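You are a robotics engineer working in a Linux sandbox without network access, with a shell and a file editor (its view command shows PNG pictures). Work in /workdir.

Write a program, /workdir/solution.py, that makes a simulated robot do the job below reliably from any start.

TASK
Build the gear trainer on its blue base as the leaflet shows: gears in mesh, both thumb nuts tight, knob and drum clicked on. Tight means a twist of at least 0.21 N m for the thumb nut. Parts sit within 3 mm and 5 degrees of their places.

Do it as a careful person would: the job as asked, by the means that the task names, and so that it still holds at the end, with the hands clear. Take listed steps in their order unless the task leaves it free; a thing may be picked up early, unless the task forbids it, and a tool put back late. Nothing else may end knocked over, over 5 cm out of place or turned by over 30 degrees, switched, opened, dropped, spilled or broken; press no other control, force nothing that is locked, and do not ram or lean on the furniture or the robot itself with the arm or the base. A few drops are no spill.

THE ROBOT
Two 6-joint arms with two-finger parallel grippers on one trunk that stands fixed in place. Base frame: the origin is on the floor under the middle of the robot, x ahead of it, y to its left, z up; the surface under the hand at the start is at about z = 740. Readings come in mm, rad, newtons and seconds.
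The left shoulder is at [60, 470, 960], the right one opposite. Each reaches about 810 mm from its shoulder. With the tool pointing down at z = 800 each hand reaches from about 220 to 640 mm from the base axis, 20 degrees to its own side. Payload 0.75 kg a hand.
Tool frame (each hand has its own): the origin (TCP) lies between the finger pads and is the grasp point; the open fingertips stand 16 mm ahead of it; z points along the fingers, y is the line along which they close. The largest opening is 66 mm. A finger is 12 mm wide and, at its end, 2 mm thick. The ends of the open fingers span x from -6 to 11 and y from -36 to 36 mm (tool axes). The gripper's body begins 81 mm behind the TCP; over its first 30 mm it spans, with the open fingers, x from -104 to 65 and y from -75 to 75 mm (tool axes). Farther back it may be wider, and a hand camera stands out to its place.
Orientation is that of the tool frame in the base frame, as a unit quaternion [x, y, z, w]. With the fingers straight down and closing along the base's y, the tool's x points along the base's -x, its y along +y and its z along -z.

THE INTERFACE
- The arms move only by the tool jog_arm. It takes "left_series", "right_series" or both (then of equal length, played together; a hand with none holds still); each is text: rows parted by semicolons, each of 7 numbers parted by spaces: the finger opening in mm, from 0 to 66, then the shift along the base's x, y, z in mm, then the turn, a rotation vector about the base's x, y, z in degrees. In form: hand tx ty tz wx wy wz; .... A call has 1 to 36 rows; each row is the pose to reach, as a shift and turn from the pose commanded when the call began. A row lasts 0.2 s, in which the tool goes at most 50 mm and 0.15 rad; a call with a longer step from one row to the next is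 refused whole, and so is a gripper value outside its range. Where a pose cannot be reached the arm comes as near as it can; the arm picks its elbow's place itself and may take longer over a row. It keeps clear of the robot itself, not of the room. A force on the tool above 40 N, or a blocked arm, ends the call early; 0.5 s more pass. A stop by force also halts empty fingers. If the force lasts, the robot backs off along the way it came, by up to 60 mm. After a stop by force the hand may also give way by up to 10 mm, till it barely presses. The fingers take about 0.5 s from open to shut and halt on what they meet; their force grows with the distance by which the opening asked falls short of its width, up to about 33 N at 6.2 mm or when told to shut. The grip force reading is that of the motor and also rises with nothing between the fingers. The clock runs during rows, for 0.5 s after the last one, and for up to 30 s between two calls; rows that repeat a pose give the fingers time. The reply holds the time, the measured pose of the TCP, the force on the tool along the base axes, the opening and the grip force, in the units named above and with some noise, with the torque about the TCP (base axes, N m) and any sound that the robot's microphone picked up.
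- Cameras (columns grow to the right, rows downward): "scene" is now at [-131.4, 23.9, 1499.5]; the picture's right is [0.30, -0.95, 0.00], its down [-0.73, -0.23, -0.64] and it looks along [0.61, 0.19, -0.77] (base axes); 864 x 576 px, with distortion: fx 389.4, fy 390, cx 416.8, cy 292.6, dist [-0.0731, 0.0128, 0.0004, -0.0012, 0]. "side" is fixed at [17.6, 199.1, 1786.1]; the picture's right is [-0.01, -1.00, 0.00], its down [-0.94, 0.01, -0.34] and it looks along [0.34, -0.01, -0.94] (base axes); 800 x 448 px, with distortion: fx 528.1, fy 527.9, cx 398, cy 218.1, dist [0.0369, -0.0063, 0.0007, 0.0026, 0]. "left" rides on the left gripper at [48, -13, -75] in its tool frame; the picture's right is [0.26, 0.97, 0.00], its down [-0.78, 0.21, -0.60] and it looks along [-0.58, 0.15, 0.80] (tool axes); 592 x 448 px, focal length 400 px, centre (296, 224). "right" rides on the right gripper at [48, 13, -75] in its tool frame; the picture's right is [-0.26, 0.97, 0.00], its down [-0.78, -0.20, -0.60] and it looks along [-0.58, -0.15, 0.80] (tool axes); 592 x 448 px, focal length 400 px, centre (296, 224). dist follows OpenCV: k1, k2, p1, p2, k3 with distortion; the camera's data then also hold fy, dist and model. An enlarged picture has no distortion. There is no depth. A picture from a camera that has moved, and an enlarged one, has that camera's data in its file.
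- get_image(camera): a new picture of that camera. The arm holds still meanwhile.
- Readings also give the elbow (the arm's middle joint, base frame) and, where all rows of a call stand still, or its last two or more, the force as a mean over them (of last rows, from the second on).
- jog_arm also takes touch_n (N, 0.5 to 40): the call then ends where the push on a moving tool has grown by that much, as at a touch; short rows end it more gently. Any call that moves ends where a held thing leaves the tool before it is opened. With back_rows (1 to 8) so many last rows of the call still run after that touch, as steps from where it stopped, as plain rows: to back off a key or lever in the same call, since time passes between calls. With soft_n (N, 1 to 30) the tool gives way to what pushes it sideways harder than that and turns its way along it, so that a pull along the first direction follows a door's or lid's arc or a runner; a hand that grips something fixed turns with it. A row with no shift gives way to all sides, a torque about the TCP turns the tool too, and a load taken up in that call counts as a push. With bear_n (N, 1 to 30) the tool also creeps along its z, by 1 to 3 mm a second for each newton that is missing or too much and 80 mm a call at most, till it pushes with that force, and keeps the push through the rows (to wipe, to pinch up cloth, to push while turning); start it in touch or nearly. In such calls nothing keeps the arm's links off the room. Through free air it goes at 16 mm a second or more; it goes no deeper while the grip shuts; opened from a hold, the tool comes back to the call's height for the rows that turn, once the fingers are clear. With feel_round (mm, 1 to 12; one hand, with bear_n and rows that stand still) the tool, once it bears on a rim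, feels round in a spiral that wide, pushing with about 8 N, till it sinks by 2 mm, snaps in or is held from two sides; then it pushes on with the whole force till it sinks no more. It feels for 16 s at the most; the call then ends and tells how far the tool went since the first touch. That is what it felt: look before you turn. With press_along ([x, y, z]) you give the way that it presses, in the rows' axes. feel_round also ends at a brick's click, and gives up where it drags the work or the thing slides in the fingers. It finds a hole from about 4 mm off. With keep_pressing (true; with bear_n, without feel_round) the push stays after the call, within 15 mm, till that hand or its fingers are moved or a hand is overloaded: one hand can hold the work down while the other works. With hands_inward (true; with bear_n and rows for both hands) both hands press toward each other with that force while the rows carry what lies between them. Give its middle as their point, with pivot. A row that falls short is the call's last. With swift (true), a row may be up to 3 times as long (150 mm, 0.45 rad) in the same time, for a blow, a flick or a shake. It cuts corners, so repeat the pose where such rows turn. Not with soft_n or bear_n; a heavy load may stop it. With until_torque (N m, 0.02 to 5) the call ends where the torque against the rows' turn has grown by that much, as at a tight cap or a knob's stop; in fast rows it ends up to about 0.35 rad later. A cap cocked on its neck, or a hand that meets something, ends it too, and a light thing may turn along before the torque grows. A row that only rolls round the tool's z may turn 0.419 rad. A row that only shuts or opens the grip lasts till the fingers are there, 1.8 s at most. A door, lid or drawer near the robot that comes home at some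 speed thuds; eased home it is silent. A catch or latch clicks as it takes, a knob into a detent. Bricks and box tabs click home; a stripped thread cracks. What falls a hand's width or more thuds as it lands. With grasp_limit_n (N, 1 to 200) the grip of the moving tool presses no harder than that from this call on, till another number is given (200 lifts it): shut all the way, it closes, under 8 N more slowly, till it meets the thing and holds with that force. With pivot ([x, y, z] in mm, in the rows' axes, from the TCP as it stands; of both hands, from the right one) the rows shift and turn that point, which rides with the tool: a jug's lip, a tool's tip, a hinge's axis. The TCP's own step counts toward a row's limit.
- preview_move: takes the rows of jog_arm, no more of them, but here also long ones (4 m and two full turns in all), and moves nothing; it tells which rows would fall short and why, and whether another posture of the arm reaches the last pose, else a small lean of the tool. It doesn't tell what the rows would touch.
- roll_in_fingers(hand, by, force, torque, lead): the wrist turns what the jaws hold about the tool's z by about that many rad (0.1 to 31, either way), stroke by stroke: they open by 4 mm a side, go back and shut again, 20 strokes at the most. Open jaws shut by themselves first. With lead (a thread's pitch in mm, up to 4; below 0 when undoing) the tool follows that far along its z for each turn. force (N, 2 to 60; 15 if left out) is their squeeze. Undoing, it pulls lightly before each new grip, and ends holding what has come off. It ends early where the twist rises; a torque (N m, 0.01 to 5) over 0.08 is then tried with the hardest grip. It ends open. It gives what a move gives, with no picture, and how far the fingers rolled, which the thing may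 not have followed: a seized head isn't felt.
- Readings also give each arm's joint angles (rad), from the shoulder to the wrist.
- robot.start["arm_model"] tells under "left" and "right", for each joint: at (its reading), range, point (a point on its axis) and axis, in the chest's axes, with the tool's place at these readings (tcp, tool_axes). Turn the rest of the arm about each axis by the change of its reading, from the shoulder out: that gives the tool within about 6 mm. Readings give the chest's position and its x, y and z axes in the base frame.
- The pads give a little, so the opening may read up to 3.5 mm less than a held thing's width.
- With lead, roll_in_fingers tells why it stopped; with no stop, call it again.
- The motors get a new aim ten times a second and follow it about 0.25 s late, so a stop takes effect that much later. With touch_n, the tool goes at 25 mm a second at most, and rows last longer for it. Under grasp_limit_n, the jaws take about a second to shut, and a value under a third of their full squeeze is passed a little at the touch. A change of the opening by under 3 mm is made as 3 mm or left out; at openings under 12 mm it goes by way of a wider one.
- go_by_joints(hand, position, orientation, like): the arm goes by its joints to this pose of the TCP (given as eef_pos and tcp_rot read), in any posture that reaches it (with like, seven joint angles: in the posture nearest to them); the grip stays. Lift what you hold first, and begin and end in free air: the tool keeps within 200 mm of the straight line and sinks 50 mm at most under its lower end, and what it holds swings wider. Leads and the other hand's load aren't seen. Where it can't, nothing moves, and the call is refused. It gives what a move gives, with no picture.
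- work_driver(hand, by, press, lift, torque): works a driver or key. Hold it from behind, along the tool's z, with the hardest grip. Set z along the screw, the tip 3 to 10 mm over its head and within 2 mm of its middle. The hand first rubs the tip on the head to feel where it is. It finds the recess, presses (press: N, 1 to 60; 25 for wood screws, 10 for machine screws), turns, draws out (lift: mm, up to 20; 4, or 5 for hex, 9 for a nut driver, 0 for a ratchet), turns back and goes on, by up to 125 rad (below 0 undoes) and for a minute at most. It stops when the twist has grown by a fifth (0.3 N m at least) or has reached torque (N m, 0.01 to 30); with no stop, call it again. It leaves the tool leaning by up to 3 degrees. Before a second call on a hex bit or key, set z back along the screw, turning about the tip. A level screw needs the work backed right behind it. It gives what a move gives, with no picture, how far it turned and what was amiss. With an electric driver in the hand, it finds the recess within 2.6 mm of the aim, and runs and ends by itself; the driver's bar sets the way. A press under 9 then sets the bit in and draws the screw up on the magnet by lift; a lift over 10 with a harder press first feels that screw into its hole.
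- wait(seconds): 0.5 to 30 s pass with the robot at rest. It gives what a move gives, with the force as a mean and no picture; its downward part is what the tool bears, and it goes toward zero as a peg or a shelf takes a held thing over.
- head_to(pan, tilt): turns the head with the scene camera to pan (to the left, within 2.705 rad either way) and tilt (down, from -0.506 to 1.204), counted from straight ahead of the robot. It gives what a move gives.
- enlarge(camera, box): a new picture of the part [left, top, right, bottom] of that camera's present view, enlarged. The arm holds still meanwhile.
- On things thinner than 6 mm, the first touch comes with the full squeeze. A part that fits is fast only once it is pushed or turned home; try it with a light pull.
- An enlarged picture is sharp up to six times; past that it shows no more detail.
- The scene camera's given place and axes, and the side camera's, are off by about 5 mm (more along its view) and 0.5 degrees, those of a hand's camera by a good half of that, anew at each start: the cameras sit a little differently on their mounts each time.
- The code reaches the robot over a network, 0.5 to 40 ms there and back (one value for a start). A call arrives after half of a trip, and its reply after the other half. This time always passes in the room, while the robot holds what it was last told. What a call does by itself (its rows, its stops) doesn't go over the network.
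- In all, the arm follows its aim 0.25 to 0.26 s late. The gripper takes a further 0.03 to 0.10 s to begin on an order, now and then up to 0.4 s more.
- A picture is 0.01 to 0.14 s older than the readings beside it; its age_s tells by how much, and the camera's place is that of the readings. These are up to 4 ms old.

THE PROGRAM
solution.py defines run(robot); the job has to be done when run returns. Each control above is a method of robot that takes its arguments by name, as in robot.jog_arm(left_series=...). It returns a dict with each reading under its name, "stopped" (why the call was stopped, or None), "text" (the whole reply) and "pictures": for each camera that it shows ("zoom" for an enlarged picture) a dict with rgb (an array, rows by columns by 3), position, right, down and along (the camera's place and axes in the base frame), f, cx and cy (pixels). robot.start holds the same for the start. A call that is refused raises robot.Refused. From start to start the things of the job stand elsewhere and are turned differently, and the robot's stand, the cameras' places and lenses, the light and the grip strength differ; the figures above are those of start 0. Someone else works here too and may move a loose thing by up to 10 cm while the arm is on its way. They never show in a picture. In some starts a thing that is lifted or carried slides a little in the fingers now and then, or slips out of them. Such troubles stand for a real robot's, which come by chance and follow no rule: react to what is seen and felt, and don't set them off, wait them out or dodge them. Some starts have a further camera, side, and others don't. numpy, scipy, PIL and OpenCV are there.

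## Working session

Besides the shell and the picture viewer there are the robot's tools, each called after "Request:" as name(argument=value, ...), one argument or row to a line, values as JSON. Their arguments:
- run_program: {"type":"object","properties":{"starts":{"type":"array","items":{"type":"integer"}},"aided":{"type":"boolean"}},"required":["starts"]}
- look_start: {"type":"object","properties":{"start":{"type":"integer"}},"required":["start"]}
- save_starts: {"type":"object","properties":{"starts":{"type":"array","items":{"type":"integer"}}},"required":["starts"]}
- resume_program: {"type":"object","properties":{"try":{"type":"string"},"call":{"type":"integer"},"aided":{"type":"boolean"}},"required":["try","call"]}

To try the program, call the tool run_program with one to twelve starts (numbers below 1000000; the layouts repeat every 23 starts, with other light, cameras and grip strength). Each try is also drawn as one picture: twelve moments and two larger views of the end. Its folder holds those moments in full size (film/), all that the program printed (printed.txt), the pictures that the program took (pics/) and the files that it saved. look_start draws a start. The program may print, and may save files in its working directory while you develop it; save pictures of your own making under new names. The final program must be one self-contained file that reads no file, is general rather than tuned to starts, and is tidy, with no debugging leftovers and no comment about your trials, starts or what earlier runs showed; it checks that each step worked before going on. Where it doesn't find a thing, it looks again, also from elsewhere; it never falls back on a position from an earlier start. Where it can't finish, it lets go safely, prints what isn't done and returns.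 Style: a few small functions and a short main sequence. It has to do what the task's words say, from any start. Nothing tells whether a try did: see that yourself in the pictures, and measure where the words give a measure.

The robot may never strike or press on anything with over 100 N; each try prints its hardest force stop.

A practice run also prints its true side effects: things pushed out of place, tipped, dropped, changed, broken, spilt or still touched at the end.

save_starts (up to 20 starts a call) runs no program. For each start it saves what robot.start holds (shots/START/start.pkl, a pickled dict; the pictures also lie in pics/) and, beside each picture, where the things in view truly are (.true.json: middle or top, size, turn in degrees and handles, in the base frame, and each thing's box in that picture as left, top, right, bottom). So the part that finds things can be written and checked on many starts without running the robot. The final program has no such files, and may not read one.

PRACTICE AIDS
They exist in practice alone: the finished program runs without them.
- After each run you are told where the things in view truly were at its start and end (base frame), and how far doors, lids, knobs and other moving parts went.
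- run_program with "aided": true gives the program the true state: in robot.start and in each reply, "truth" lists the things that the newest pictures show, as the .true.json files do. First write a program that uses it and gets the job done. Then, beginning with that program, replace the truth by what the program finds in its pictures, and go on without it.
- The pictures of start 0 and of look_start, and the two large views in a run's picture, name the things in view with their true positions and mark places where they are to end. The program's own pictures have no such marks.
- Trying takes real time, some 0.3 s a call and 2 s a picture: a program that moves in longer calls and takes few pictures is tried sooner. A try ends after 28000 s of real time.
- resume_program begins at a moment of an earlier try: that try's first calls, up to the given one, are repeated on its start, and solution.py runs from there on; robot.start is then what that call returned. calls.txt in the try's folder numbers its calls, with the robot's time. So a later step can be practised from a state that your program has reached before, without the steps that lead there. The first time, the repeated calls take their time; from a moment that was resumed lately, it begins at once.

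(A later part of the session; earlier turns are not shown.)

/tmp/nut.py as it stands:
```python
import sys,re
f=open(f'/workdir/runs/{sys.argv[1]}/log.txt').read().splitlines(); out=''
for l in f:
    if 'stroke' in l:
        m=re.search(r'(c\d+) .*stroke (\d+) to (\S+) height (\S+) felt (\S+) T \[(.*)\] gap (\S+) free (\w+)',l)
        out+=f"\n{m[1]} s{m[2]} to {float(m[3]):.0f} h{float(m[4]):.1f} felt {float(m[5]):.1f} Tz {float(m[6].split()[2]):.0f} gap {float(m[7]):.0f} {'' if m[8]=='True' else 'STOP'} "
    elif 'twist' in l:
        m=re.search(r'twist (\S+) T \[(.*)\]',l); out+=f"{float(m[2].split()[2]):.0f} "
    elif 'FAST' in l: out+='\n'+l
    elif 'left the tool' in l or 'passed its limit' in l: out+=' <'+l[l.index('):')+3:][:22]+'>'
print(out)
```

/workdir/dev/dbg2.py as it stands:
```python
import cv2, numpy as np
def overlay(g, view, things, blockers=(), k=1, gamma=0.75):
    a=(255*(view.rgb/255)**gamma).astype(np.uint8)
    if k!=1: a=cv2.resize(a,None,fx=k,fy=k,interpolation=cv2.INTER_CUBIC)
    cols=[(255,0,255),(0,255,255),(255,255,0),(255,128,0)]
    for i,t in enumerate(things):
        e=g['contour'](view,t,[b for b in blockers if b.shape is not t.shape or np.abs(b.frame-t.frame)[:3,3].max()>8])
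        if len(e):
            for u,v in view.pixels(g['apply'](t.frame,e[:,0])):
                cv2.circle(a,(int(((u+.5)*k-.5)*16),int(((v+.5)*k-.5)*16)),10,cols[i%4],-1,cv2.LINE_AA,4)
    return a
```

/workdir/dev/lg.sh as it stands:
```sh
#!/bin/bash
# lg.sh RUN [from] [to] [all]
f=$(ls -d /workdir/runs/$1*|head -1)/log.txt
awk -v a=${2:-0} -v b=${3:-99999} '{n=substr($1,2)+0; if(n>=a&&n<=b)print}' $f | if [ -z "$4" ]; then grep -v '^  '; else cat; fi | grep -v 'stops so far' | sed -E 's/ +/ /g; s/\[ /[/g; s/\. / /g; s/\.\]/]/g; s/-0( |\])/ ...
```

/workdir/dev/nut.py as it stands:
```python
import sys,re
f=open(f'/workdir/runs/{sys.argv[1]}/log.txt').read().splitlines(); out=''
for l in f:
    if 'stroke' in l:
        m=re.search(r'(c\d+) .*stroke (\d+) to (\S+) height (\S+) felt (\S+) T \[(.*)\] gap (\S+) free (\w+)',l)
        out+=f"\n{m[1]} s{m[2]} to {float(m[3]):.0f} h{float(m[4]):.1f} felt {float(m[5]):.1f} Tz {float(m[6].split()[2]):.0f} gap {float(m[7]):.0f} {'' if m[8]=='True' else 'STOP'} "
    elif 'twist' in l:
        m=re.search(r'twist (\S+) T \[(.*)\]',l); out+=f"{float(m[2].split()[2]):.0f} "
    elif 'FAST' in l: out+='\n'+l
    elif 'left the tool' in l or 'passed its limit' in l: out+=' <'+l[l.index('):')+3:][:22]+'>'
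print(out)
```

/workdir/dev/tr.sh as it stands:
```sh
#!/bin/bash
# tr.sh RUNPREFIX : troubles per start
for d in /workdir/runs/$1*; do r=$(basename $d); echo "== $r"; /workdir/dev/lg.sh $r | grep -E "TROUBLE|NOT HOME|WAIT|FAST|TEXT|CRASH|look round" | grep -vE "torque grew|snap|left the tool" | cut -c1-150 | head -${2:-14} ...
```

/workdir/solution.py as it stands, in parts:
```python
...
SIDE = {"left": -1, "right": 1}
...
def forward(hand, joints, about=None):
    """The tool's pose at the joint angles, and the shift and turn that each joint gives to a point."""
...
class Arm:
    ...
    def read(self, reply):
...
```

Request:
run_program(
  starts=[1,3,6,8,9,10],
)

```text
start 1: the program ran to its end; ended at 1554 s after 730 calls; force stops 2, the hardest at 45 N; side effects: none; picture: runs/021_start1/film.png
truly, at the start (base frame, mm): brass bush middle [239.0, 271.0, 748.0], turned -106.0 degrees; brass bush middle [401.0, 433.0, 748.0], turned -141.0 degrees; brass bush middle [569.0, 236.0, 748.0], turned 49.0 degrees; brass bush middle [604.0, 365.0, 748.0], turned -137.0 degrees; brass bush middle [358.0, 253.0, 748.0], turned 134.0 degrees; brass bush middle [283.0, 417.0, 748.0], turned -121.0 degrees; red gear shaft middle [315.0, 160.0, 756.0], turned -49.0 degrees; white gear shaft middle [314.0, 336.0, 776.0], turned 71.0 degrees; green gear shaft middle [573.0, 140.0, 782.0], turned 31.0 degrees; bearing bridge middle [259.0, 18.0, 745.0], turned 98.0 degrees; spacer pillar middle [608.0, 17.0, 762.0], turned -61.0 degrees; spacer pillar middle [371.0, -353.0, 762.0], turned -176.0 degrees; thumb nut middle [253.0, -292.0, 747.0], turned -144.0 degrees; thumb nut middle [539.0, 34.0, 747.0], turned 7.0 degrees; hand knob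 middle [436.0, -265.0, 748.0], turned -120.0 degrees; output drum middle [652.0, -110.0, 748.0], turned 38.0 degrees
truly, at the end (base frame, mm): brass bush middle [447.0, 12.0, 811.0], turned -6.0 degrees; brass bush middle [447.0, 108.0, 757.0], turned -177.0 degrees; brass bush middle [447.0, 12.0, 757.0], turned 29.0 degrees; brass bush middle [447.0, 60.0, 757.0], turned -170.0 degrees; brass bush middle [447.0, 60.0, 811.0], turned 168.0 degrees; brass bush middle [447.0, 107.0, 811.0], turned -80.0 degrees; red gear shaft middle [447.0, 107.0, 792.0], turned 49.0 degrees; white gear shaft middle [447.0, 60.0, 786.0], turned 152.0 degrees; green gear shaft middle [447.0, 12.0, 792.0], turned 16.0 degrees; bearing bridge middle [447.0, 59.0, 806.0], turned 90.0 degrees; spacer pillar middle [447.0, 164.0, 780.0], turned -142.0 degrees; spacer pillar middle [447.0, -44.0, 780.0], turned -83.0 degrees; thumb nut middle [447.0, -44.0, 818.0], turned 100.0 degrees; thumb nut middle [447.0, 164.0, 818.0], turned 19.0 degrees; hand knob middle [447.0, 107.0, 831.0], turned 152.0 degrees; output drum middle [447.0, 12.0, 831.0], turned 132.0 degrees
Trying again: the white gear isn't where it was
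Trying again: the thumb nut isn't fast
Trying again: the thumb nut isn't fast
Trying again: the thumb nut isn't fast
Trying again: the thumb nut isn't fast

start 3: the program ran to its end; ended at 1418 s after 669 calls; force stops 1, the hardest at 40 N; side effects: none; picture: runs/021_start3/film.png
truly, at the start (base frame, mm): brass bush middle [271.0, 302.0, 748.0], turned -65.0 degrees; brass bush middle [305.0, 433.0, 748.0], turned -118.0 degrees; brass bush middle [231.0, 50.0, 748.0], turned -100.0 degrees; brass bush middle [617.0, 256.0, 748.0], turned 46.0 degrees; brass bush middle [295.0, 360.0, 748.0], turned -35.0 degrees; brass bush middle [556.0, 186.0, 748.0], turned -20.0 degrees; red gear shaft middle [384.0, 244.0, 782.0], turned 178.0 degrees; white gear shaft middle [576.0, 112.0, 776.0], turned 106.0 degrees; green gear shaft middle [483.0, 442.0, 782.0], turned -164.0 degrees; bearing bridge middle [580.0, -72.0, 745.0], turned -87.0 degrees; spacer pillar middle [505.0, -327.0, 762.0], turned -176.0 degrees; spacer pillar middle [546.0, -223.0, 762.0], turned -84.0 degrees; thumb nut middle [336.0, -142.0, 747.0], turned 73.0 degrees; thumb nut middle [284.0, 147.0, 747.0], turned -143.0 degrees; hand knob middle [349.0, -265.0, 748.0], turned 22.0 degrees; output drum middle [463.0, -203.0, 748.0], turned -76.0 degrees
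truly, at the end (base frame, mm): brass bush middle [447.0, 108.0, 757.0], turned -86.0 degrees; brass bush middle [447.0, 12.0, 811.0], turned -56.0 degrees; brass bush middle [447.0, 60.0, 811.0], turned 15.0 degrees; brass bush middle [447.0, 12.0, 757.0], turned 11.0 degrees; brass bush middle [447.0, 108.0, 811.0], turned -80.0 degrees; brass bush middle [447.0, 60.0, 757.0], turned -40.0 degrees; red gear shaft middle [447.0, 108.0, 792.0], turned 165.0 degrees; white gear shaft middle [446.0, 60.0, 786.0], turned 96.0 degrees; green gear shaft middle [447.0, 12.0, 792.0], turned 123.0 degrees; bearing bridge middle [447.0, 60.0, 806.0], turned -90.0 degrees; spacer pillar middle [447.0, 164.0, 780.0], turned -96.0 degrees; spacer pillar middle [447.0, -44.0, 780.0], turned -64.0 degrees; thumb nut middle [447.0, -44.0, 818.0], turned 82.0 degrees; thumb nut middle [447.0, 164.0, 818.0], turned -115.0 degrees; hand knob middle [447.0, 108.0, 831.0], turned -120.0 degrees; output drum middle [447.0, 12.0, 831.0], turned -29.0 degrees

start 6: the program ran to its end; ended at 1328 s after 612 calls; force stops 0; side effects: none; picture: runs/021_start6/film.png
truly, at the start (base frame, mm): brass bush middle [368.0, 270.0, 748.0], turned -99.0 degrees; brass bush middle [271.0, 107.0, 748.0], turned 130.0 degrees; brass bush middle [563.0, 445.0, 748.0], turned -49.0 degrees; brass bush middle [506.0, 229.0, 748.0], turned -101.0 degrees; brass bush middle [249.0, 242.0, 748.0], turned -180.0 degrees; brass bush middle [261.0, -31.0, 748.0], turned 152.0 degrees; red gear shaft middle [374.0, 392.0, 782.0], turned -86.0 degrees; white gear shaft middle [574.0, 103.0, 776.0], turned 43.0 degrees; green gear shaft middle [586.0, 198.0, 782.0], turned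 -93.0 degrees; bearing bridge middle [341.0, -74.0, 745.0], turned 80.0 degrees; spacer pillar middle [356.0, -249.0, 762.0], turned -76.0 degrees; spacer pillar middle [447.0, -214.0, 762.0], turned -96.0 degrees; thumb nut middle [555.0, -142.0, 747.0], turned -5.0 degrees; thumb nut middle [607.0, -212.0, 747.0], turned 3.0 degrees; hand knob middle [503.0, -222.0, 748.0], turned 38.0 degrees; output drum middle [480.0, -150.0, 748.0], turned -180.0 degrees
truly, at the end (base frame, mm): brass bush middle [447.0, 108.0, 811.0], turned -110.0 degrees; brass bush middle [447.0, 60.0, 757.0], turned 146.0 degrees; brass bush middle [447.0, 108.0, 757.0], turned -89.0 degrees; brass bush middle [447.0, 60.0, 811.0], turned -113.0 degrees; brass bush middle [447.0, 12.0, 811.0], turned -85.0 degrees; brass bush middle [447.0, 12.0, 757.0], turned 166.0 degrees; red gear shaft middle [447.0, 108.0, 792.0], turned -123.0 degrees; white gear shaft middle [447.0, 60.0, 786.0], turned 39.0 degrees; green gear shaft middle [447.0, 12.0, 792.0], turned -131.0 degrees; bearing bridge middle [447.0, 60.0, 806.0], turned 90.0 degrees; spacer pillar middle [447.0, -45.0, 780.0], turned -86.0 degrees; spacer pillar middle [447.0, 164.0, 780.0], turned -46.0 degrees; thumb nut middle [447.0, 164.0, 818.0], turned 44.0 degrees; thumb nut middle [447.0, -44.0, 818.0], turned 32.0 degrees; hand knob middle [447.0, 108.0, 831.0], turned -59.0 degrees; output drum middle [447.0, 12.0, 831.0], turned -174.0 degrees

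start 8: the program ran to its end; ended at 1407 s after 669 calls; force stops 0; side effects: none; picture: runs/021_start8/film.png
truly, at the start (base frame, mm): brass bush middle [310.0, 212.0, 748.0], turned -145.0 degrees; brass bush middle [322.0, 283.0, 748.0], turned -82.0 degrees; brass bush middle [240.0, 419.0, 748.0], turned 124.0 degrees; brass bush middle [250.0, 59.0, 748.0], turned -71.0 degrees; brass bush middle [609.0, 163.0, 748.0], turned 112.0 degrees; brass bush middle [357.0, 419.0, 748.0], turned -87.0 degrees; red gear shaft middle [524.0, 220.0, 782.0], turned 131.0 degrees; white gear shaft middle [605.0, 344.0, 772.0], turned -109.0 degrees; green gear shaft middle [434.0, 244.0, 770.0], turned -13.0 degrees; bearing bridge middle [345.0, 33.0, 745.0], turned -94.0 degrees; spacer pillar middle [349.0, -266.0, 762.0], turned 118.0 degrees; spacer pillar middle [414.0, -158.0, 762.0], turned 9.0 degrees; thumb nut middle [545.0, 58.0, 747.0], turned -57.0 degrees; thumb nut middle [619.0, -35.0, 747.0], turned -118.0 degrees; hand knob middle [639.0, -167.0, 748.0], turned -84.0 degrees; output drum middle [657.0, -235.0, 748.0], turned 116.0 degrees
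truly, at the end (base frame, mm): brass bush middle [447.0, 108.0, 757.0], turned -140.0 degrees; brass bush middle [447.0, 12.0, 757.0], turned -8.0 degrees; brass bush middle [447.0, 108.0, 811.0], turned 24.0 degrees; brass bush middle [447.0, 60.0, 757.0], turned -52.0 degrees; brass bush middle [447.0, 12.0, 811.0], turned 90.0 degrees; brass bush middle [448.0, 60.0, 811.0], turned -3.0 degrees; red gear shaft middle [447.0, 108.0, 792.0], turned 115.0 degrees; white gear shaft middle [447.0, 60.0, 786.0], turned 166.0 degrees; green gear shaft middle [447.0, 12.0, 792.0], turned 8.0 degrees; bearing bridge middle [447.0, 60.0, 806.0], turned -90.0 degrees; spacer pillar middle [447.0, -44.0, 780.0], turned 48.0 degrees; spacer pillar middle [447.0, 164.0, 780.0], turned -87.0 degrees; thumb nut middle [447.0, 164.0, 818.0], turned -28.0 degrees; thumb nut middle [447.0, -44.0, 818.0], turned 164.0 degrees; hand knob middle [447.0, 108.0, 831.0], turned -39.0 degrees; output drum middle [447.0, 12.0, 831.0], turned -178.0 degrees

start 9: the program ran to its end; ended at 1617 s after 727 calls; force stops 0; side effects: none; picture: runs/021_start9/film.png
truly, at the start (base frame, mm): brass bush middle [299.0, 110.0, 748.0], turned 35.0 degrees; brass bush middle [389.0, 255.0, 748.0], turned -137.0 degrees; brass bush middle [369.0, -177.0, 748.0], turned -56.0 degrees; brass bush middle [357.0, 315.0, 748.0], turned 32.0 degrees; brass bush middle [654.0, 144.0, 748.0], turned 179.0 degrees; brass bush middle [274.0, 215.0, 748.0], turned -159.0 degrees; red gear shaft middle [492.0, 222.0, 765.0], turned 140.0 degrees; white gear shaft middle [547.0, 388.0, 776.0], turned 154.0 degrees; green gear shaft middle [349.0, 395.0, 782.0], turned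 108.0 degrees; bearing bridge middle [374.0, 34.0, 745.0], turned 80.0 degrees; spacer pillar middle [301.0, -165.0, 762.0], turned 101.0 degrees; spacer pillar middle [628.0, -17.0, 762.0], turned 77.0 degrees; thumb nut middle [582.0, -305.0, 747.0], turned -91.0 degrees; thumb nut middle [487.0, -331.0, 747.0], turned -68.0 degrees; hand knob middle [565.0, -191.0, 748.0], turned 118.0 degrees; output drum middle [326.0, -267.0, 748.0], turned 53.0 degrees
truly, at the end (base frame, mm): brass bush middle [497.0, 58.0, 757.0], turned 114.0 degrees; brass bush middle [497.0, -38.0, 757.0], turned -134.0 degrees; brass bush middle [498.0, 10.0, 811.0], turned -134.0 degrees; brass bush middle [497.0, -38.0, 811.0], turned -155.0 degrees; brass bush middle [497.0, 58.0, 811.0], turned -79.0 degrees; red gear shaft middle [497.0, 58.0, 792.0], turned -39.0 degrees; white gear shaft middle [498.0, 10.0, 786.0], turned 116.0 degrees; green gear shaft middle [497.0, -39.0, 793.0], turned -70.0 degrees; bearing bridge middle [497.0, 10.0, 806.0], turned 90.0 degrees; spacer pillar middle [497.0, 114.0, 780.0], turned -139.0 degrees; spacer pillar middle [497.0, -95.0, 780.0], turned 134.0 degrees; thumb nut middle [497.0, -94.0, 818.0], turned -64.0 degrees; thumb nut middle [497.0, 114.0, 818.0], turned -126.0 degrees; hand knob middle [497.0, 58.0, 831.0], turned 43.0 degrees; output drum middle [497.0, -39.0, 831.0], turned 148.0 degrees; red lead middle [359.0, -590.0, 743.0]
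Trying again: the pillar doesn't go in
Trying again: the right hand can't get to its place

start 10: the program ran to its end; ended at 1290 s after 602 calls; force stops 0; side effects: none; picture: runs/021_start10/film.png
truly, at the start (base frame, mm): brass bush middle [437.0, 158.0, 748.0], turned 7.0 degrees; brass bush middle [352.0, -82.0, 748.0], turned 127.0 degrees; brass bush middle [236.0, 168.0, 748.0], turned 123.0 degrees; brass bush middle [290.0, 57.0, 748.0], turned -154.0 degrees; brass bush middle [588.0, -256.0, 748.0], turned 93.0 degrees; brass bush middle [343.0, 4.0, 748.0], turned 136.0 degrees; red gear shaft middle [561.0, -88.0, 782.0], turned 111.0 degrees; white gear shaft middle [654.0, 44.0, 776.0], turned 99.0 degrees; green gear shaft middle [384.0, -5.0, 770.0], turned -23.0 degrees; bearing bridge middle [306.0, -267.0, 745.0], turned -58.0 degrees; spacer pillar middle [470.0, -476.0, 762.0], turned 135.0 degrees; spacer pillar middle [428.0, -440.0, 762.0], turned -87.0 degrees; thumb nut middle [563.0, -365.0, 747.0], turned -168.0 degrees; thumb nut middle [282.0, -618.0, 747.0], turned 52.0 degrees; hand knob middle [405.0, -590.0, 748.0], turned 61.0 degrees; output drum middle [313.0, -437.0, 748.0], turned 119.0 degrees
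truly, at the end (base frame, mm): brass bush middle [447.0, -288.0, 811.0], turned -57.0 degrees; brass bush middle [447.0, -240.0, 757.0], turned 109.0 degrees; brass bush middle [447.0, -192.0, 811.0], turned 154.0 degrees; brass bush middle [447.0, -288.0, 757.0], turned 161.0 degrees; brass bush middle [447.0, -192.0, 757.0], turned 107.0 degrees; brass bush middle [448.0, -240.0, 811.0], turned 108.0 degrees; red gear shaft middle [447.0, -192.0, 792.0], turned 112.0 degrees; white gear shaft middle [448.0, -240.0, 786.0], turned 7.0 degrees; green gear shaft middle [447.0, -288.0, 792.0], turned -23.0 degrees; bearing bridge middle [447.0, -240.0, 806.0], turned -90.0 degrees; spacer pillar middle [447.0, -136.0, 780.0], turned -179.0 degrees; spacer pillar middle [447.0, -344.0, 780.0], turned -77.0 degrees; thumb nut middle [447.0, -136.0, 818.0], turned -127.0 degrees; thumb nut middle [447.0, -344.0, 818.0], turned 116.0 degrees; hand knob middle [447.0, -192.0, 831.0], turned 116.0 degrees; output drum middle [447.0, -288.0, 831.0], turned 141.0 degrees
Trying again: the bush isn't where it was
```

```bash
cd /workdir; dev/tr.sh 021 16; python dev/nut.py 021_start1 | head -90
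```

```text
== 021_start1
c108 t201 TROUBLE the white gear isn't where it was
c462 t932 FAST 1.00 [0 0 0 0 0 0 0 38] counted 0.06 seen [0 -0.4 1.6]
c589 t1272 FAST 0.00 [0 0 0 0 0 0 24 36 36] counted 0.00 seen [-0.2 -0.3 0.7]
c589 t1272 TROUBLE the thumb nut isn't fast
c597 t1295 TEXT stopped in row 21 (right hand): the force on the tool passed its limit at 42 N
c606 t1306 FAST False [0] counted 0.00 seen [0.4 0.1 -1.7]
c606 t1306 TROUBLE the thumb nut isn't fast
c614 t1327 TEXT stopped in row 22 (right hand): the force on the tool passed its limit at 45 N
c623 t1337 FAST False [0] counted 0.00 seen [0.4 0 -1.8]
c623 t1337 TROUBLE the thumb nut isn't fast
c640 t1365 FAST 0.00 [34] counted 0.00 seen [-0.4 -0.5 0.6]
c640 t1365 TROUBLE the thumb nut isn't fast
c652 t1390 FAST 1.00 [41] counted 0.00 seen [-0.1 -0.5 1.4]
== 021_start10
c262 t492 TROUBLE the bush isn't where it was
c453 t932 FAST 1.00 [0 0 0 0 0 0 38] counted 0.01 seen [0.2 0.6 2.3]
c540 t1187 FAST 1.00 [0 0 0 0 0 0 41] counted 0.00 seen [-0.3 0 -0.5]
== 021_start3
c449 t908 FAST 1.00 [0 0 0 0 0 0 40] counted 0.00 seen [0.1 0 0.5]
c522 t1087 TEXT stopped in row 21 (right hand): the force on the tool passed its limit at 40 N
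c584 t1248 TEXT right hand out of reach: row 1 (row 1: the arm is stretched; short by 0.0 mm and 0.052 rad)
c586 t1249 FAST 1.00 [0 0 0 0 0 0 0 55] counted 0.00 seen [-0.1 -0.5 0.7]
== 021_start6
c446 t892 FAST 1.00 [0 0 0 0 0 0 40] counted 0.00 seen [-0.3 0.3 -0.7]
c535 t1164 FAST 1.00 [0 0 0 0 0 0 43] counted 0.00 seen [0 0.3 1.6]
== 021_start8
c408 t828 FAST 1.00 [0 0 0 0 0 0 39] counted 0.00 seen [0.1 0 0.8]
c560 t1197 FAST 1.00 [0 0 0 0 0 0 0 32 36 38] counted 0.06 seen [0 0.2 1.3]
== 021_start9
c242 t484 TROUBLE the pillar doesn't go in
c422 t833 TEXT right hand out of reach: row 19 (row 19: joint 5 at its end; short by 7.0 mm and 0.035 rad)
c441 t861 TROUBLE the right hand can't get to its place
c564 t1204 FAST 1.00 [0 0 0 0 0 0 33 40] counted 0.00 seen [0 -0.2 1.9]
c653 t1465 FAST 1.00 [0 0 0 0 0 0 41] counted 0.00 seen [0.1 0.3 1.8]

c368 s0 to -25 h7.5 felt 6.3 Tz 5 gap 26  
c369 s0 to 103 h7.0 felt 5.9 Tz 4 gap 26  
c370 s0 to 108 h6.6 felt 5.9 Tz 0 gap 26 STOP 1 2 1 -4 -5 -3 
c377 s0 to 155 h6.6 felt 5.8 Tz -5 gap 26  
c383 s0 to -26 h6.5 felt 5.7 Tz 5 gap 27  
c384 s0 to 103 h6.0 felt 4.8 Tz 0 gap 27  
c385 s0 to 154 h5.5 felt 4.6 Tz 8 gap 26  
c391 s0 to -123 h5.4 felt 4.6 Tz -2 gap 27 STOP -1 2 2 3 -1 4 
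c398 s0 to 14 h5.3 felt 4.6 Tz 8 gap 27  
c399 s0 to 142 h4.8 felt 4.3 Tz 5 gap 27  
c400 s0 to 153 h4.4 felt 4.3 Tz 2 gap 27  
c406 s0 to -26 h4.3 felt 2.9 Tz 12 gap 26  
c407 s0 to 103 h3.9 felt 2.4 Tz 2 gap 26  
c408 s0 to 155 h3.4 felt 2.3 Tz -1 gap 26  
c415 s0 to -26 h3.3 felt 4.4 Tz 5 gap 26  
c416 s0 to 103 h2.8 felt 3.8 Tz 1 gap 26  
c417 s0 to 154 h2.4 felt 3.5 Tz -2 gap 26  
c423 s0 to -26 h2.2 felt 2.3 Tz 7 gap 27  
c424 s0 to 56 h1.7 felt 1.8 Tz 1 gap 27  
c425 s0 to 139 h1.4 felt 1.1 Tz 6 gap 27  
c426 s0 to 154 h1.2 felt 1.3 Tz 4 gap 27  
c432 s0 to -112 h1.1 felt -0.5 Tz 6 gap 27 STOP -3 4 3 0 -5 5 
c439 s0 to -22 h1.0 felt -0.3 Tz 2 gap 27  
c440 s0 to 60 h0.7 felt 0.8 Tz 3 gap 27  
c441 s0 to 141 h0.4 felt 1.0 Tz 4 gap 27  
c442 s0 to 152 h0.1 felt 0.9 Tz 22 gap 27  19 14 12 19 13 14 
c455 s0 to -153 h0.1 felt -1.3 Tz -7 gap 27 STOP -4 23 27 38 
c462 t932 FAST 1.00 [ 0.  0.  0.  0.  0.  0.  0. 38.] counted 0.06 seen [ 0.  -0.4  1.6]
c492 s0 to -27 h7.5 felt 5.0 Tz 8 gap 26  
c493 s0 to 102 h7.0 felt 4.5 Tz 2 gap 26  
c494 s0 to 154 h6.6 felt 4.3 Tz 3 gap 26  
c500 s0 to -27 h6.4 felt 4.2 Tz -1 gap 26  
c501 s0 to 101 h6.0 felt 3.6 Tz 4 gap 26  
c502 s0 to 154 h5.5 felt 3.4 Tz 2 gap 26  
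c511 s0 to -27 h5.3 felt 6.4 Tz 4 gap 27  
c512 s0 to 102 h4.9 felt 6.0 Tz 9 gap 27  
c513 s0 to 154 h4.5 felt 5.8 Tz 2 gap 27  
c519 s0 to -26 h4.3 felt 2.7 Tz 6 gap 26  
c520 s0 to 102 h3.8 felt 2.0 Tz 6 gap 26  
c521 s0 to 154 h3.4 felt 1.8 Tz 1 gap 26  
c527 s0 to -27 h3.2 felt 0.8 Tz 7 gap 26  
c528 s0 to 102 h2.8 felt 0.4 Tz 4 gap 26  
c529 s0 to 154 h2.3 felt -0.1 Tz 2 gap 26  
c537 s0 to -27 h2.1 felt 3.9 Tz 7 gap 27  
c538 s0 to 55 h1.7 felt 3.4 Tz 4 gap 27  
c539 s0 to 137 h1.4 felt 3.3 Tz 3 gap 27  
c540 s0 to 154 h1.1 felt 3.1 Tz 5 gap 27  
c546 s0 to -120 h1.1 felt 0.2 Tz -1 gap 27 STOP 4 1 4 0 6 7 
c553 s0 to -30 h0.9 felt 0.1 Tz 1 gap 27  
c554 s0 to 52 h0.6 felt 0.3 Tz 5 gap 27  
c555 s0 to 133 h0.4 felt 0.4 Tz 10 gap 27  
c556 s0 to 151 h0.1 felt 0.6 Tz 33 gap 27  22 24 23 16 24 12 
c568 s0 to -75 h0.0 felt -1.0 Tz 35 gap 26  29 35 34 36 5 10 
c580 s0 to -74 h0.0 felt -0.1 Tz 24 gap 21  29 27 36 31 36 35 
c589 t1272 FAST 0.00 [ 0.  0.  0.  0.  0.  0. 24. 36. 36.] counted 0.00 seen [-0.2 -0.3  0.7]
c596 s0 to -73 h0.0 felt -1.8 Tz 8 gap 26   <the force on the tool > <the force on the tool >
c597 s0 to -4 h0.0 felt 1.9 Tz -1 gap 0 STOP 2 5 -1 1 2 0 
c606 t1306 FAST False [0.] counted 0.00 seen [ 0.4  0.1 -1.7]
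c613 s0 to -74 h0.0 felt -2.9 Tz 16 gap 26   <the force on the tool > <the force on the tool >
c614 s0 to 8 h0.0 felt -0.6 Tz -4 gap 0 STOP -1 2 1 0 2 1 
c623 t1337 FAST False [0.] counted 0.00 seen [ 0.4  0.  -1.8]
c631 s0 to -75 h0.0 felt 0.8 Tz 26 gap 21  24 25 32 30 34 30 
c640 t1365 FAST 0.00 [34.] counted 0.00 seen [-0.4 -0.5  0.6]
c648 s0 to -75 h0.0 felt -1.3 Tz 35 gap 26  41 
c652 t1390 FAST 1.00 [41.] counted 0.00 seen [-0.1 -0.5  1.4]
```

```bash
cd /workdir && cat > /tmp/tq.py <<'EOF'
import pickle, glob, sys, numpy as np
src = open('/workdir/solution.py').read().split('# appended to practice')[0]
exec(src)
for run in sorted(glob.glob('runs/021*')) + sorted(glob.glob('runs/019*')):
    rows = []
    with open(run + '/moves.pkl', 'rb') as f:
        try:
            while True: rows.append(pickle.load(f))
        except EOFError: pass
    out = {'left': [], 'right': []}
    for hand, first, want, aim, got, heading, free, F, T, load, n, miss, unsure in rows:
        d = (got - first)[5] * SIDE[hand]
        if not free and load is None and d > 1.9 and abs((got - first)[:5]).max() < 0.2:
            z = forward(hand, got)[0][:3, 2]
            out[hand].append((T[2], -T @ z, np.hypot(*T[:2]), np.degrees(np.arccos(-z[2]))))
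    for hand, v in out.items():
        v = np.array(v)
        if len(v): print(run, hand, len(v), 'mean', v.mean(0).round(3), 'sd', v.std(0).round(3))
EOF
python /tmp/tq.py; dev/lg.sh 021_start1 556 600 all | cut -c1-170 | head -70
```

```text
runs/021_start1 left 11 mean [0.049 0.043 0.304 3.519] sd [0.032 0.041 0.137 0.503]
runs/021_start1 right 11 mean [0.051 0.049 0.285 0.836] sd [0.027 0.027 0.11  0.159]
runs/021_start10 right 22 mean [0.06  0.057 0.277 2.053] sd [0.055 0.053 0.094 0.374]
runs/021_start3 left 11 mean [0.054 0.053 0.214 0.569] sd [0.06  0.059 0.041 0.144]
runs/021_start3 right 11 mean [0.054 0.05  0.29  1.997] sd [0.032 0.033 0.1   1.094]
runs/021_start6 left 11 mean [0.062 0.059 0.363 0.98 ] sd [0.047 0.047 0.139 0.14 ]
runs/021_start6 right 11 mean [0.051 0.05  0.267 1.892] sd [0.024 0.026 0.109 0.158]
runs/021_start8 left 11 mean [0.054 0.054 0.227 0.677] sd [0.045 0.044 0.095 0.217]
runs/021_start8 right 10 mean [0.042 0.044 0.297 2.564] sd [0.018 0.016 0.118 0.772]
runs/021_start9 left 11 mean [0.045 0.045 0.25  3.026] sd [0.014 0.009 0.04  0.184]
runs/021_start9 right 11 mean [0.035 0.036 0.322 2.547] sd [0.033 0.026 0.126 0.221]
runs/019_start0 left 13 mean [ 2.000e-03 -1.000e-03  2.630e-01  1.753e+00] sd [0.064 0.064 0.112 0.154]
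runs/019_start2 left 9 mean [0.018 0.018 0.238 0.825] sd [0.16  0.159 0.112 0.9  ]
runs/019_start2 right 7 mean [-0.004 -0.004  0.219  0.511] sd [0.093 0.093 0.068 0.173]
runs/019_start4 right 14 mean [0.014 0.016 0.263 0.663] sd [0.095 0.096 0.123 0.188]
runs/019_start5 left 8 mean [-0.009 -0.006  0.309  2.726] sd [0.1   0.097 0.107 0.167]
runs/019_start5 right 9 mean [0.02  0.023 0.316 2.235] sd [0.041 0.035 0.104 1.605]
runs/019_start7 left 6 mean [0.015 0.008 0.245 2.905] sd [0.054 0.049 0.187 0.211]
runs/019_start7 right 7 mean [0.003 0.004 0.265 2.324] sd [0.116 0.121 0.08  0.123]
 c556 t1212 move right [0 0 0] miss [0.8 2.2 2.1 0.2 1.8 2.3] q [7.3 -33.9 72.9 -25.8 -58.5 51.1] hd [1 -1 1 -1 -1 1] F [23.2 25.1 -9.8] gap 26.90 
c556 t1212 stroke 0 to 151.36 height 0.08 felt 0.59 T [-23 8 33] gap 26.90 free True
c557 t1214 twist 153.29 T [17 -14 22] gap 26.90
c558 t1215 twist 154.75 T [-27 -2 24] gap 26.90
c559 t1216 twist 155.99 T [-25 -1 23] gap 26.90
c560 t1217 twist 157.45 T [21 -25 16] gap 26.60
c561 t1218 twist 158.63 T [-29 -1 24] gap 26.60
c562 t1219 twist 160.33 T [8 -13 12] gap 26.60
 c565 t1230 move right free miss [3.2 3.3 14.4 1.6 -0.4 -0.2] q [5.1 15.2 19 -14.2 -9.5 3.1] hd [-1 -1 1 -1 -1 -1] F [-2.4 -3.2 -4.7] gap 41.50 
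 c566 t1232 move right free miss [0.9 0.8 0.3 0.5 0 0.1] q [1.9 0.5 0 -5.2 5.6 5.1] hd [1 1 1 -1 -1 1] F [2.2 2.6 4.5] gap 41.50 
 c568 t1238 move right [0 0 0] miss [-4.7 6.4 0.8 0.7 -0.2 2.9] q [-11.1 4 -5.3 -6.7 12.5 40.6] hd [1 1 -1 -1 1 1] F [-2.6 -1.9 2 ] gap 25.90 
c568 t1238 stroke 0 to -75.29 height 0.01 felt -1.02 T [-23 10 35] gap 25.90 free True
c569 t1240 twist -74.13 T [16 0 29] gap 25.90
c570 t1241 twist -73.07 T [-16 4 35] gap 25.90
c571 t1242 twist -71.81 T [-12 22 34] gap 25.90
c572 t1243 twist -70.59 T [-12 22 36] gap 25.90
c573 t1244 twist -66.88 T [-23 6 5] gap 25.20
c574 t1245 twist -66.32 T [11 -16 10] gap 25.20
 c576 t1250 move right free miss [0.1 -0.9 0.5 -0.1 0.1 -0.1] q [1 0.9 -0.2 0.6 -3.6 -1.1] hd [-1 -1 1 -1 -1 -1] F [2.4 2.2 -4.4] gap 42.00 
 c577 t1252 move right free miss [-0.3 -1.5 -2.7 -0.3 0.2 0.4] q [1 -2.3 -4.9 1.2 1.5 7 ] hd [1 1 1 -1 -1 -1] F [-4.4 -5.7 2.1] gap 42.00 
 c578 t1253 move right free miss [-0.7 1.4 -0.1 0 0 0.4] q [-2.6 -3.9 7.2 0.2 -3.4 3.6] hd [1 -1 -1 -1 -1 1] F [0.5 -0.5 -6.5] gap 42.00 
 c580 t1262 move right [0 0 0] miss [8 -12.5 1.6 -1.2 0.2 0 ] q [21.1 3.3 -1.2 11.1 -19.4 20.2] hd [1 1 -1 1 1 1] F [-17.1 -23.7 7.3] gap 20.60 
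c580 t1262 stroke 0 to -74.11 height 0.00 felt -0.14 T [22 -4 24] gap 20.60 free True
c581 t1263 twist -73.62 T [-6 -9 29] gap 20.60
c582 t1264 twist -71.78 T [19 2 27] gap 20.20
c583 t1266 twist -70.82 T [1 -9 36] gap 19.70
c584 t1267 twist -69.58 T [-17 36 31] gap 19.40
c585 t1268 twist -68.21 T [-24 39 36] gap 19.20
c586 t1269 twist -67.55 T [-20 37 35] gap 19.00
 c588 t1272 move right free miss [-1.3 0.9 -0.7 -0.1 0.1 -0.1] q [-2.7 -1.5 0.5 0.3 -1 -4.4] hd [1 -1 -1 1 1 1] F [0.1 0 -6.6] gap 42.00 
c589 t1272 sight right base span 2.90 rough 0.41 score 0.77 off [0.3 0.2 -0.1 0 0 0 ] [ov143 n589]
c589 t1272 sight right thumb nut span 12.80 rough 0.41 score 0.63 off [-0.2 -0.4 -2.3 0.5 -0.1 0 ] [ov144 n589]
c589 t1272 FAST 0.00 [0 0 0 0 0 0 24 36 36] counted 0.00 seen [-0.2 -0.3 0.7]
c589 t1272 TROUBLE the thumb nut isn't fast
c589 t1272 CHECKPOINT 13 cpu 62.43
c589 t1272 over thumb nut right 0 1.41
 c590 t1277 move right free miss [0.4 0.4 -1.3 0 -0.1 -0.1] q [-1 -3.3 2.5 2.3 1.2 -1.9] hd [1 1 -1 1 -1 1] F [-14.5 -16.9 -0.8] gap 42.00 
c591 t1277 sight right base span 2.79 rough 0.65 score 0.85 off [-0.2 -0.4 -0.1 -0.1 0 0.1] [ov145 n591]
c591 t1277 sight right thumb nut span 12.79 rough 0.43 score 0.55 off [0.4 0.3 -0.9 -0.2 0.5 0 ] [ov146 n591]
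 c593 t1283 move right free miss [0.6 -0.3 1.8 0 -0.1 -0.2] q [0.6 3.1 0.1 1.1 -0.6 -5.1] hd [-1 -1 1 1 -1 -1] F [18.1 19.6 -1.8] gap 42.00 
 c594 t1284 move right free miss [0.5 -0.4 -1.1 0.1 0 0.2] q [1.5 -0.4 -3 -1.3 4.4 5.8] hd [1 1 1 1 -1 -1] F [-2.2 -2.3 3.6] gap 42.00 
 c596 t1291 move right [0 0 0] miss [-1.3 1.8 0 0.1 -0.1 0.6] q [-3.6 0 0 -0.4 2.6 6.3] hd [1 1 -1 1 1 1] F [10.9 11.6 8.2] gap 26.40 
c596 t1291 stroke 0 to -73.45 height 0.00 felt -1.79 T [-27 7 8] gap 26.40 free True
c597 t1295 TEXT stopped in row 21 (right hand): the force on the tool passed its limit at 42 N
 c597 t1295 move right [0 0 0] miss [12.7 14.5 3.9 3.6 -3.9 12.8] q [0 -1.4 13 -2.5 81.7 224.5] hd [-1 1 -1 1 1 1] F [2.9 1.6 -3.7] gap 0.00 stopped in row 21 (right hand
c597 t1295 stroke 0 to -4.06 height 0.00 felt 1.87 T [12 -26 -1] gap 0.00 free False
c598 t1296 twist -3.03 T [34 -21 2] gap 0.00
c599 t1298 twist -1.43 T [33 -22 5] gap 0.00
c600 t1299 twist -0.40 T [37 -20 -1] gap 0.00
```

```bash
cd /workdir && dev/lg.sh 021_start9 185 262 | cut -c1-160 | head -90
```

```text
c186 t376 sight left base span 2.97 rough 0.76 score 0.78 off [-0.1 0.1 0 0 0 0 ] [ov063 n186]
c186 t376 load left pillar first 0.40 score 0.64 off (tool) [4.1 0.5 0.8 -0.7 10.7 -0.5] [ov064 n186]
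c186 t376 turn 0.82 clash 0.00
c190 t389 sight left base span 3.05 rough 0.22 score 0.73 off [0.2 0.2 -0.2 0 0 0 ] [ov065 n190]
c190 t389 load left pillar first 0.62 score 0.62 off (tool) [0 0 0 0 0 0] [ov066 n190]
c192 t391 sight left base span 2.17 rough 0.22 score 0.71 off [-0.2 0 -0.1 0 0 0 ] [ov067 n192]
c192 t391 load left pillar first 0.73 score 0.73 off (tool) [0 0 0 0 0 -0.2] [ov068 n192]
c197 t398 sink aim 62.80 at [-0.2 -0.8 66.4 -0.1 -0.2 -0.3] F [-9.8 7.5 5.9]
c199 t404 sink aim 62.80 at [-0.8 -2.1 66.2 -0.4 -0.4 -0.2] F [-12.1 6.3 3.5]
c201 t410 sink aim 62.80 at [0.5 -1.1 66.6 -0.8 -0.2 0.1] F [-7.4 3.8 6 ]
c202 t412 turn 0.82 clash 0.00
c204 t414 sight left base span 2.69 rough 0.23 score 0.76 off [0 0.1 -0.1 0 0 0 ] [ov069 n204]
c204 t414 load left pillar first 0.64 score 0.64 off (tool) [0 0 0 0 0 0] [ov070 n204]
c206 t416 sight left base span 1.98 rough 0.23 score 0.74 off [0 0 -0.1 0 0 0 ] [ov071 n206]
c206 t416 load left pillar first 0.63 score 0.63 off (tool) [0 0 0 0 0 0] [ov072 n206]
c209 t420 sink aim 62.80 at [0 -0.9 66.5 0 0 0 ] F [0 1.3 6.9]
c211 t426 sink aim 62.80 at [1 -0.9 66.5 -0.2 -0.2 -0.2] F [-4.3 3.1 4.3]
c213 t432 sink aim 62.80 at [1.2 -1.6 66.3 -0.1 -0.1 -0.2] F [16.3 -8.7 -1.7]
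c214 t434 turn 0.82 clash 0.00
c216 t436 sight left base span 2.55 rough 0.23 score 0.75 off [-0.1 0 0 0 0 0 ] [ov073 n216]
c216 t436 load left pillar first 0.63 score 0.63 off (tool) [0 0 0 0 0 -0.1] [ov074 n216]
c218 t438 sight left base span 1.86 rough 0.23 score 0.73 off [0.1 0.1 0 0 0 0 ] [ov075 n218]
c218 t438 load left pillar first 0.64 score 0.64 off (tool) [0 0 0 0 0 0] [ov076 n218]
c225 t447 sink aim 62.80 at [1 -0.3 66.3 -0.4 0.1 0.5] F [6.5 -1.4 11.1]
c227 t453 sink aim 62.80 at [2.5 -1.3 66.3 -0.4 -0.4 0.1] F [-3.9 1.8 5.9]
c229 t459 sink aim 62.80 at [1.9 -0.7 66.1 -0.5 -0.2 0.4] F [5.9 -1.6 9.6]
c230 t461 turn 0.82 clash 0.00
c232 t464 sight left base span 2.72 rough 0.23 score 0.75 off [0 0 0 0 0 0] [ov077 n232]
c232 t464 load left pillar first 0.65 score 0.65 off (tool) [0 0 0 0 0 0] [ov078 n232]
c234 t465 sight left base span 1.99 rough 0.22 score 0.74 off [-0.2 -0.1 -0.1 0 0 0 ] [ov079 n234]
c234 t465 load left pillar first 0.64 score 0.64 off (tool) [0 0 0 0 0 0] [ov080 n234]
c237 t469 sink aim 62.80 at [0.6 -1 66.4 -0.4 -0.1 0.2] F [-4.7 2.7 6.7]
c239 t476 sink aim 62.80 at [0.4 -2 66 -0.4 0 -0.2] F [-10.5 5.4 5 ]
c241 t482 sink aim 62.80 at [0 -1.9 65.8 -0.4 -0.1 0 ] F [15.4 -9.4 -1.9]
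c242 t484 TROUBLE the pillar doesn't go in
c242 t484 CHECKPOINT 6 cpu 33.84
c242 t484 turn 0.51 clash 0.00
c245 t491 sight left base span 4.91 rough -1.00 score 0.00 off [0 0 0 0 0 0] [ov081 n245]
c245 t491 sight left base span 44.26 rough -1.00 score 0.00 off [0 0 0 -1.5 -0.1 5.8] [ov082 n245]
c245 t491 load left pillar first 0.61 score 0.61 off (tool) [0 0 0 0 0 -0.3] [ov083 n245]
c247 t493 sight left base span 4.89 rough -1.00 score 0.00 off [0 0 0 0 0 0] [ov084 n247]
c247 t493 sight left base span 43.75 rough -1.00 score 0.00 off [0 0 0 -1.4 -0.1 5.8] [ov085 n247]
c247 t493 load left pillar first 0.62 score 0.62 off (tool) [0 0 0 0 0 0] [ov086 n247]
c252 t500 LEG pillar 104.00 [260 368.1 761.5] tilt 0.00 left 0.72 last lean -10.00 slack 18
c255 t511 sight left pillar span 20 rough 0.58 score 0.79 off [6.7 -4.5 -0.2 0 0 0 ] [ov087 n255]
c257 t514 sight left pillar span 5 rough 0.83 score 0.82 off [-0.2 -0.4 -0.3 0 0 -0.1] [ov088 n257]
c261 t520 gripped pillar gap 18.80 force 33.40 in tool [9.8 0 40.6] planned [9.2 0 41.4]
c261 t520 turn 0.08 clash 0.00
```

```bash
cd /workdir && dev/lg.sh 021_start9 402 445 all | cut -c1-190 | head -60
```

```text
 c404 t798 move left free miss [1.2 0.4 0.1 -0.1 -0.1 0.4] q [0.7 -1 1.1 5.9 0.2 -9.1] hd [1 1 -1 -1 -1 -1] F [-8.4 12.4 -0.5] gap 24.40 
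c405 t798 sight left base span 2.61 rough 0.64 score 0.73 off [0.5 0 0.3 0 -0.1 0.1] [ov133 n405]
c405 t798 load left bush first 0.45 score 0.51 off (tool) [-0.9 0 1.1 0 0.1 -0.2] [ov134 n405]
 c406 t800 move left free miss [-1.7 2.4 -4.4 1 0.4 -0.3] q [-0.3 -2.3 -5.1 -1.5 -8.8 10.5] hd [1 1 1 -1 -1 1] F [-10.5 14.1 0.1] gap 24.40 
 c407 t801 move left free miss [0.6 -0.8 5 -0.1 -0.4 0 ] q [-1.2 4.8 4.8 4.6 -4.1 -1 ] hd [1 -1 -1 -1 -1 1] F [1.8 -0.9 -5.1] gap 24.40 
 c408 t802 move left free miss [-1.4 -0.4 -2.3 0 0 -0.2] q [-1.6 0.6 -8.9 0.5 7.9 -0.6] hd [-1 1 1 1 -1 1] F [-5.4 7.6 0.7] gap 24.40 
c409 t802 sight left base span 1.88 rough 0.70 score 0.75 off [0.1 -0.1 0.2 0 0 0 ] [ov135 n409]
c409 t802 load left bush first 0.59 score 0.59 off (tool) [0 0 0 0 0 -0.3] [ov136 n409]
 c410 t804 move left free miss [-0.4 -0.3 0.6 -0.1 -0.2 -0.1] q [-1.3 3.5 -6.3 4.3 5.8 -2.9] hd [-1 1 1 -1 -1 1] F [-1.2 0.6 2.8] gap 24.40 
 c411 t805 move left [0 0 0] miss [-0.5 -0.1 0 -0.1 -0.1 -0.2] q [-0.5 3.3 -7.2 1.4 6.2 -0.4] hd [-1 1 1 -1 -1 1] F [-4.4 5.3 1.9] gap 24.40 
c411 t805 sink aim 28.50 at [-0.5 -0.1 28.5 -0.1 -0.1 -0.2] F [-4.4 5.3 1.9]
 c412 t807 move left [0 0 0] miss [0 -0.4 -0.8 -0.1 -0.1 -0.2] q [0.3 -0.2 -3 -0.7 6.3 2.5] hd [-1 1 1 -1 -1 1] F [-0.3 0.4 2.8] gap 24.40 
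c412 t807 sink aim 17.50 at [0 -0.4 16.7 -0.1 -0.1 -0.2] F [-0.3 0.4 2.8]
 c413 t809 move left [0 0 0] miss [0 -0.4 0.3 -0.1 -0.1 -0.1] q [-0.5 1 -2.1 1.9 3.8 0.1] hd [-1 1 1 -1 -1 1] F [-5.8 6.4 2.6] gap 24.40 
c413 t809 sink aim 6.50 at [0 -0.5 6.8 -0.1 -0.1 -0.1] F [-5.8 6.4 2.6]
 c414 t811 move left [0 0 0] miss [0.3 -0.7 4 -0.2 -0.3 0 ] q [-1.1 5.9 -0.3 4.3 -0.7 -3.4] hd [-1 1 1 -1 -1 1] F [-0.6 0.4 7 ] gap 24.40 
c414 t811 sink aim -3 at [0.5 -0.8 1 -0.2 -0.3 0 ] F [-0.6 0.4 7 ]
 c415 t812 move left [0 0 0] miss [0.1 -0.1 -0.1 -0.1 0 0.1] q [0.4 0.1 -0.7 -0.9 2 -1.7] hd [-1 1 1 -1 -1 1] F [1.5 -3.7 5.5] gap 24.40 
 c417 t815 move left free miss [2.3 1.3 2.4 -0.2 -0.3 0.4] q [2.7 3.4 -0.7 6 0.7 -8.4] hd [-1 -1 -1 1 1 -1] F [2.3 -3.6 -5.7] gap 34.30 
c418 t815 sight left base span 2.27 rough 0.68 score 0.72 off [0.2 0 0.3 0 0 0.1] [ov137 n418]
c418 t815 sight left bush span 12.79 rough 0.79 score 0.81 off [0.1 -0.2 1.6 -0.1 0 0 ] [ov138 n418]
c418 t815 DONE bush 0.20 1.61 0.07
c418 t815 CHECKPOINT 12 cpu 49.79
c418 t815 LEG thumb nut 104.00 [483 -325.6 746.6] tilt 0.02 right 7.25 last lean 44.99 slack 18
 c421 t828 move left free miss [-0.2 -0.8 1.5 0.3 -0.8 0 ] q [-5 11.7 -6.9 3.7 8.3 -3.8] hd [-1 -1 1 1 1 1] F [7.1 0.6 0.8] gap 34.30 
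c422 t833 TEXT right hand out of reach: row 19 (row 19: joint 5 at its end; short by 7.0 mm and 0.035 rad)
 c423 t836 move right free miss [-4.7 -8.6 3.8 0.4 -3.6 1.4] q [12 89.7 -147 34.1 87.5 95.1] hd [1 1 1 -1 -1 -1] F [-1.8 -0.2 2.7] gap 44.60 
c424 t836 sight right thumb nut span 20 rough 0.62 score 0.65 off [-3.7 0.8 0 0 0 0 ] [ov139 n424]
 c425 t839 move right free miss [-0.5 0.7 0.9 -0.2 -0.4 -0.2] q [-1.7 9.3 -12.1 0.8 10.8 -0.5] hd [1 1 -1 -1 -1 -1] F [-13.5 -1.4 4.3] gap 44.60 
c426 t839 sight right thumb nut span 5 rough 0.73 score 0.54 off [-0.1 0.2 -0.1 0 0 0 ] [ov140 n426]
 c427 t841 move right free miss [-0.5 -0.9 -1.1 -0.3 -0.2 -0.3] q [1.2 4 -9.9 2.1 10.3 -1.5] hd [-1 1 -1 -1 -1 -1] F [-13.3 -0.9 4.7] gap 44.60 
 c428 t842 move right free miss [1.2 -0.2 -0.5 -0.1 -0.2 -0.2] q [0.7 -0.8 2.1 0.1 3.9 -2.7] hd [1 1 -1 -1 -1 -1] F [-13 -0.9 5.1] gap 44.60 
c429 t843 gripped thumb nut gap 26.70 force 33.40 in tool [-3 -0.6 19.7] planned [-4.2 0 19.3]
c429 t843 turn 3.52 clash 0.00
 c431 t851 move right free miss [-1.5 -0.9 0.4 0 0.5 0.5] q [2.4 3.4 -4.2 -12.5 -9.6 11.3] hd [1 1 1 1 -1 -1] F [3.5 3.1 4 ] gap 26.70 
c432 t851 sight right base span 3.05 rough 0.77 score 0.78 off [1.5 0.1 0 0 -0.2 0 ] [ov141 n432]
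c432 t851 load right thumb nut first 0.53 score 0.53 off (tool) [0 0 0 0 0 -0.2] [ov142 n432]
 c433 t853 move right free miss [-1.5 -1.4 -2.5 -0.3 0.5 -0.1] q [-0.1 2.9 -10.4 -0.2 -1.9 -3.4] hd [-1 1 -1 1 -1 -1] F [-14.3 -14.7 2.5] gap 26.70 
 c434 t854 move right free miss [1 0.5 -0.4 0.2 -0.3 -0.3] q [-0.8 -0.9 -1.6 1.6 10.2 -1.4] hd [-1 1 -1 1 -1 -1] F [-15 -15 0.8] gap 26.70 
c435 t854 sight right base span 2.09 rough 0.78 score 0.75 off [0 0 0 0 0 0] [ov143 n435]
c435 t854 load right thumb nut first 0.55 score 0.55 off (tool) [0 0 0 0 0 -0.2] [ov144 n435]
 c436 t856 move right free miss [0.6 -1.5 -2.2 0.1 0 -0.3] q [1.8 3.9 -16 -7 12.1 6.2] hd [-1 1 1 1 -1 -1] F [-1.1 -1.4 2.5] gap 26.70 
 c437 t857 move right free miss [1.1 0.6 -0.3 0.1 0.2 0.2] q [2 -11.1 21 -0.9 -12.8 -1.2] hd [1 1 -1 -1 1 1] F [-8.9 -10.1 1.8] gap 26.70 
 c438 t858 move right free miss [-0.1 1 5.3 0.2 -0.5 -0.1] q [-2.5 10.2 -4.8 5.7 4.2 -3.7] hd [1 -1 1 -1 -1 1] F [19.5 19.3 -5.4] gap 26.70 
 c439 t859 move right free miss [-1 0.9 2.2 0.3 0 0.1] q [-1.1 4.6 -3.9 -6.1 1.4 4.7] hd [-1 1 -1 1 1 -1] F [-3.9 -2.6 1.5] gap 26.70 
 c440 t860 move right free miss [0.1 -0.6 -2 0 0.2 0 ] q [1.3 -1.4 -3.7 -5.6 2.3 4 ] hd [-1 1 -1 -1 1 1] F [-13.7 -12.4 1.9] gap 26.70 
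 c441 t861 move right free miss [0.5 0 7 0.3 -0.4 0 ] q [0.1 14.2 -7.7 1.5 1.9 0.5] hd [1 -1 -1 -1 1 1] F [16.4 15.8 -5.4] gap 26.70 
c441 t861 TROUBLE the right hand can't get to its place
c441 t861 CHECKPOINT 12 cpu 51.42
c441 t861 turn 1.70 clash 0.00
 c444 t872 move right free miss [1.5 0 -3.2 0.5 -0.4 0 ] q [2.9 -3.4 -0.9 -1.8 14 4.6] hd [-1 1 -1 -1 -1 1] F [-8.1 -4 4.6] gap 26.70 
c445 t872 sight right base span 4.41 rough -1.00 score 0.00 off [0 0 0 0 0 0] [ov145 n445]
c445 t872 sight right base span 34.76 rough -1.00 score 0.00 off [0 0 0 0.3 1.2 5.9] [ov146 n445]
c445 t872 load right thumb nut first 0.61 score 0.61 off (tool) [0 0 0 0 0 0] [ov147 n445]
```

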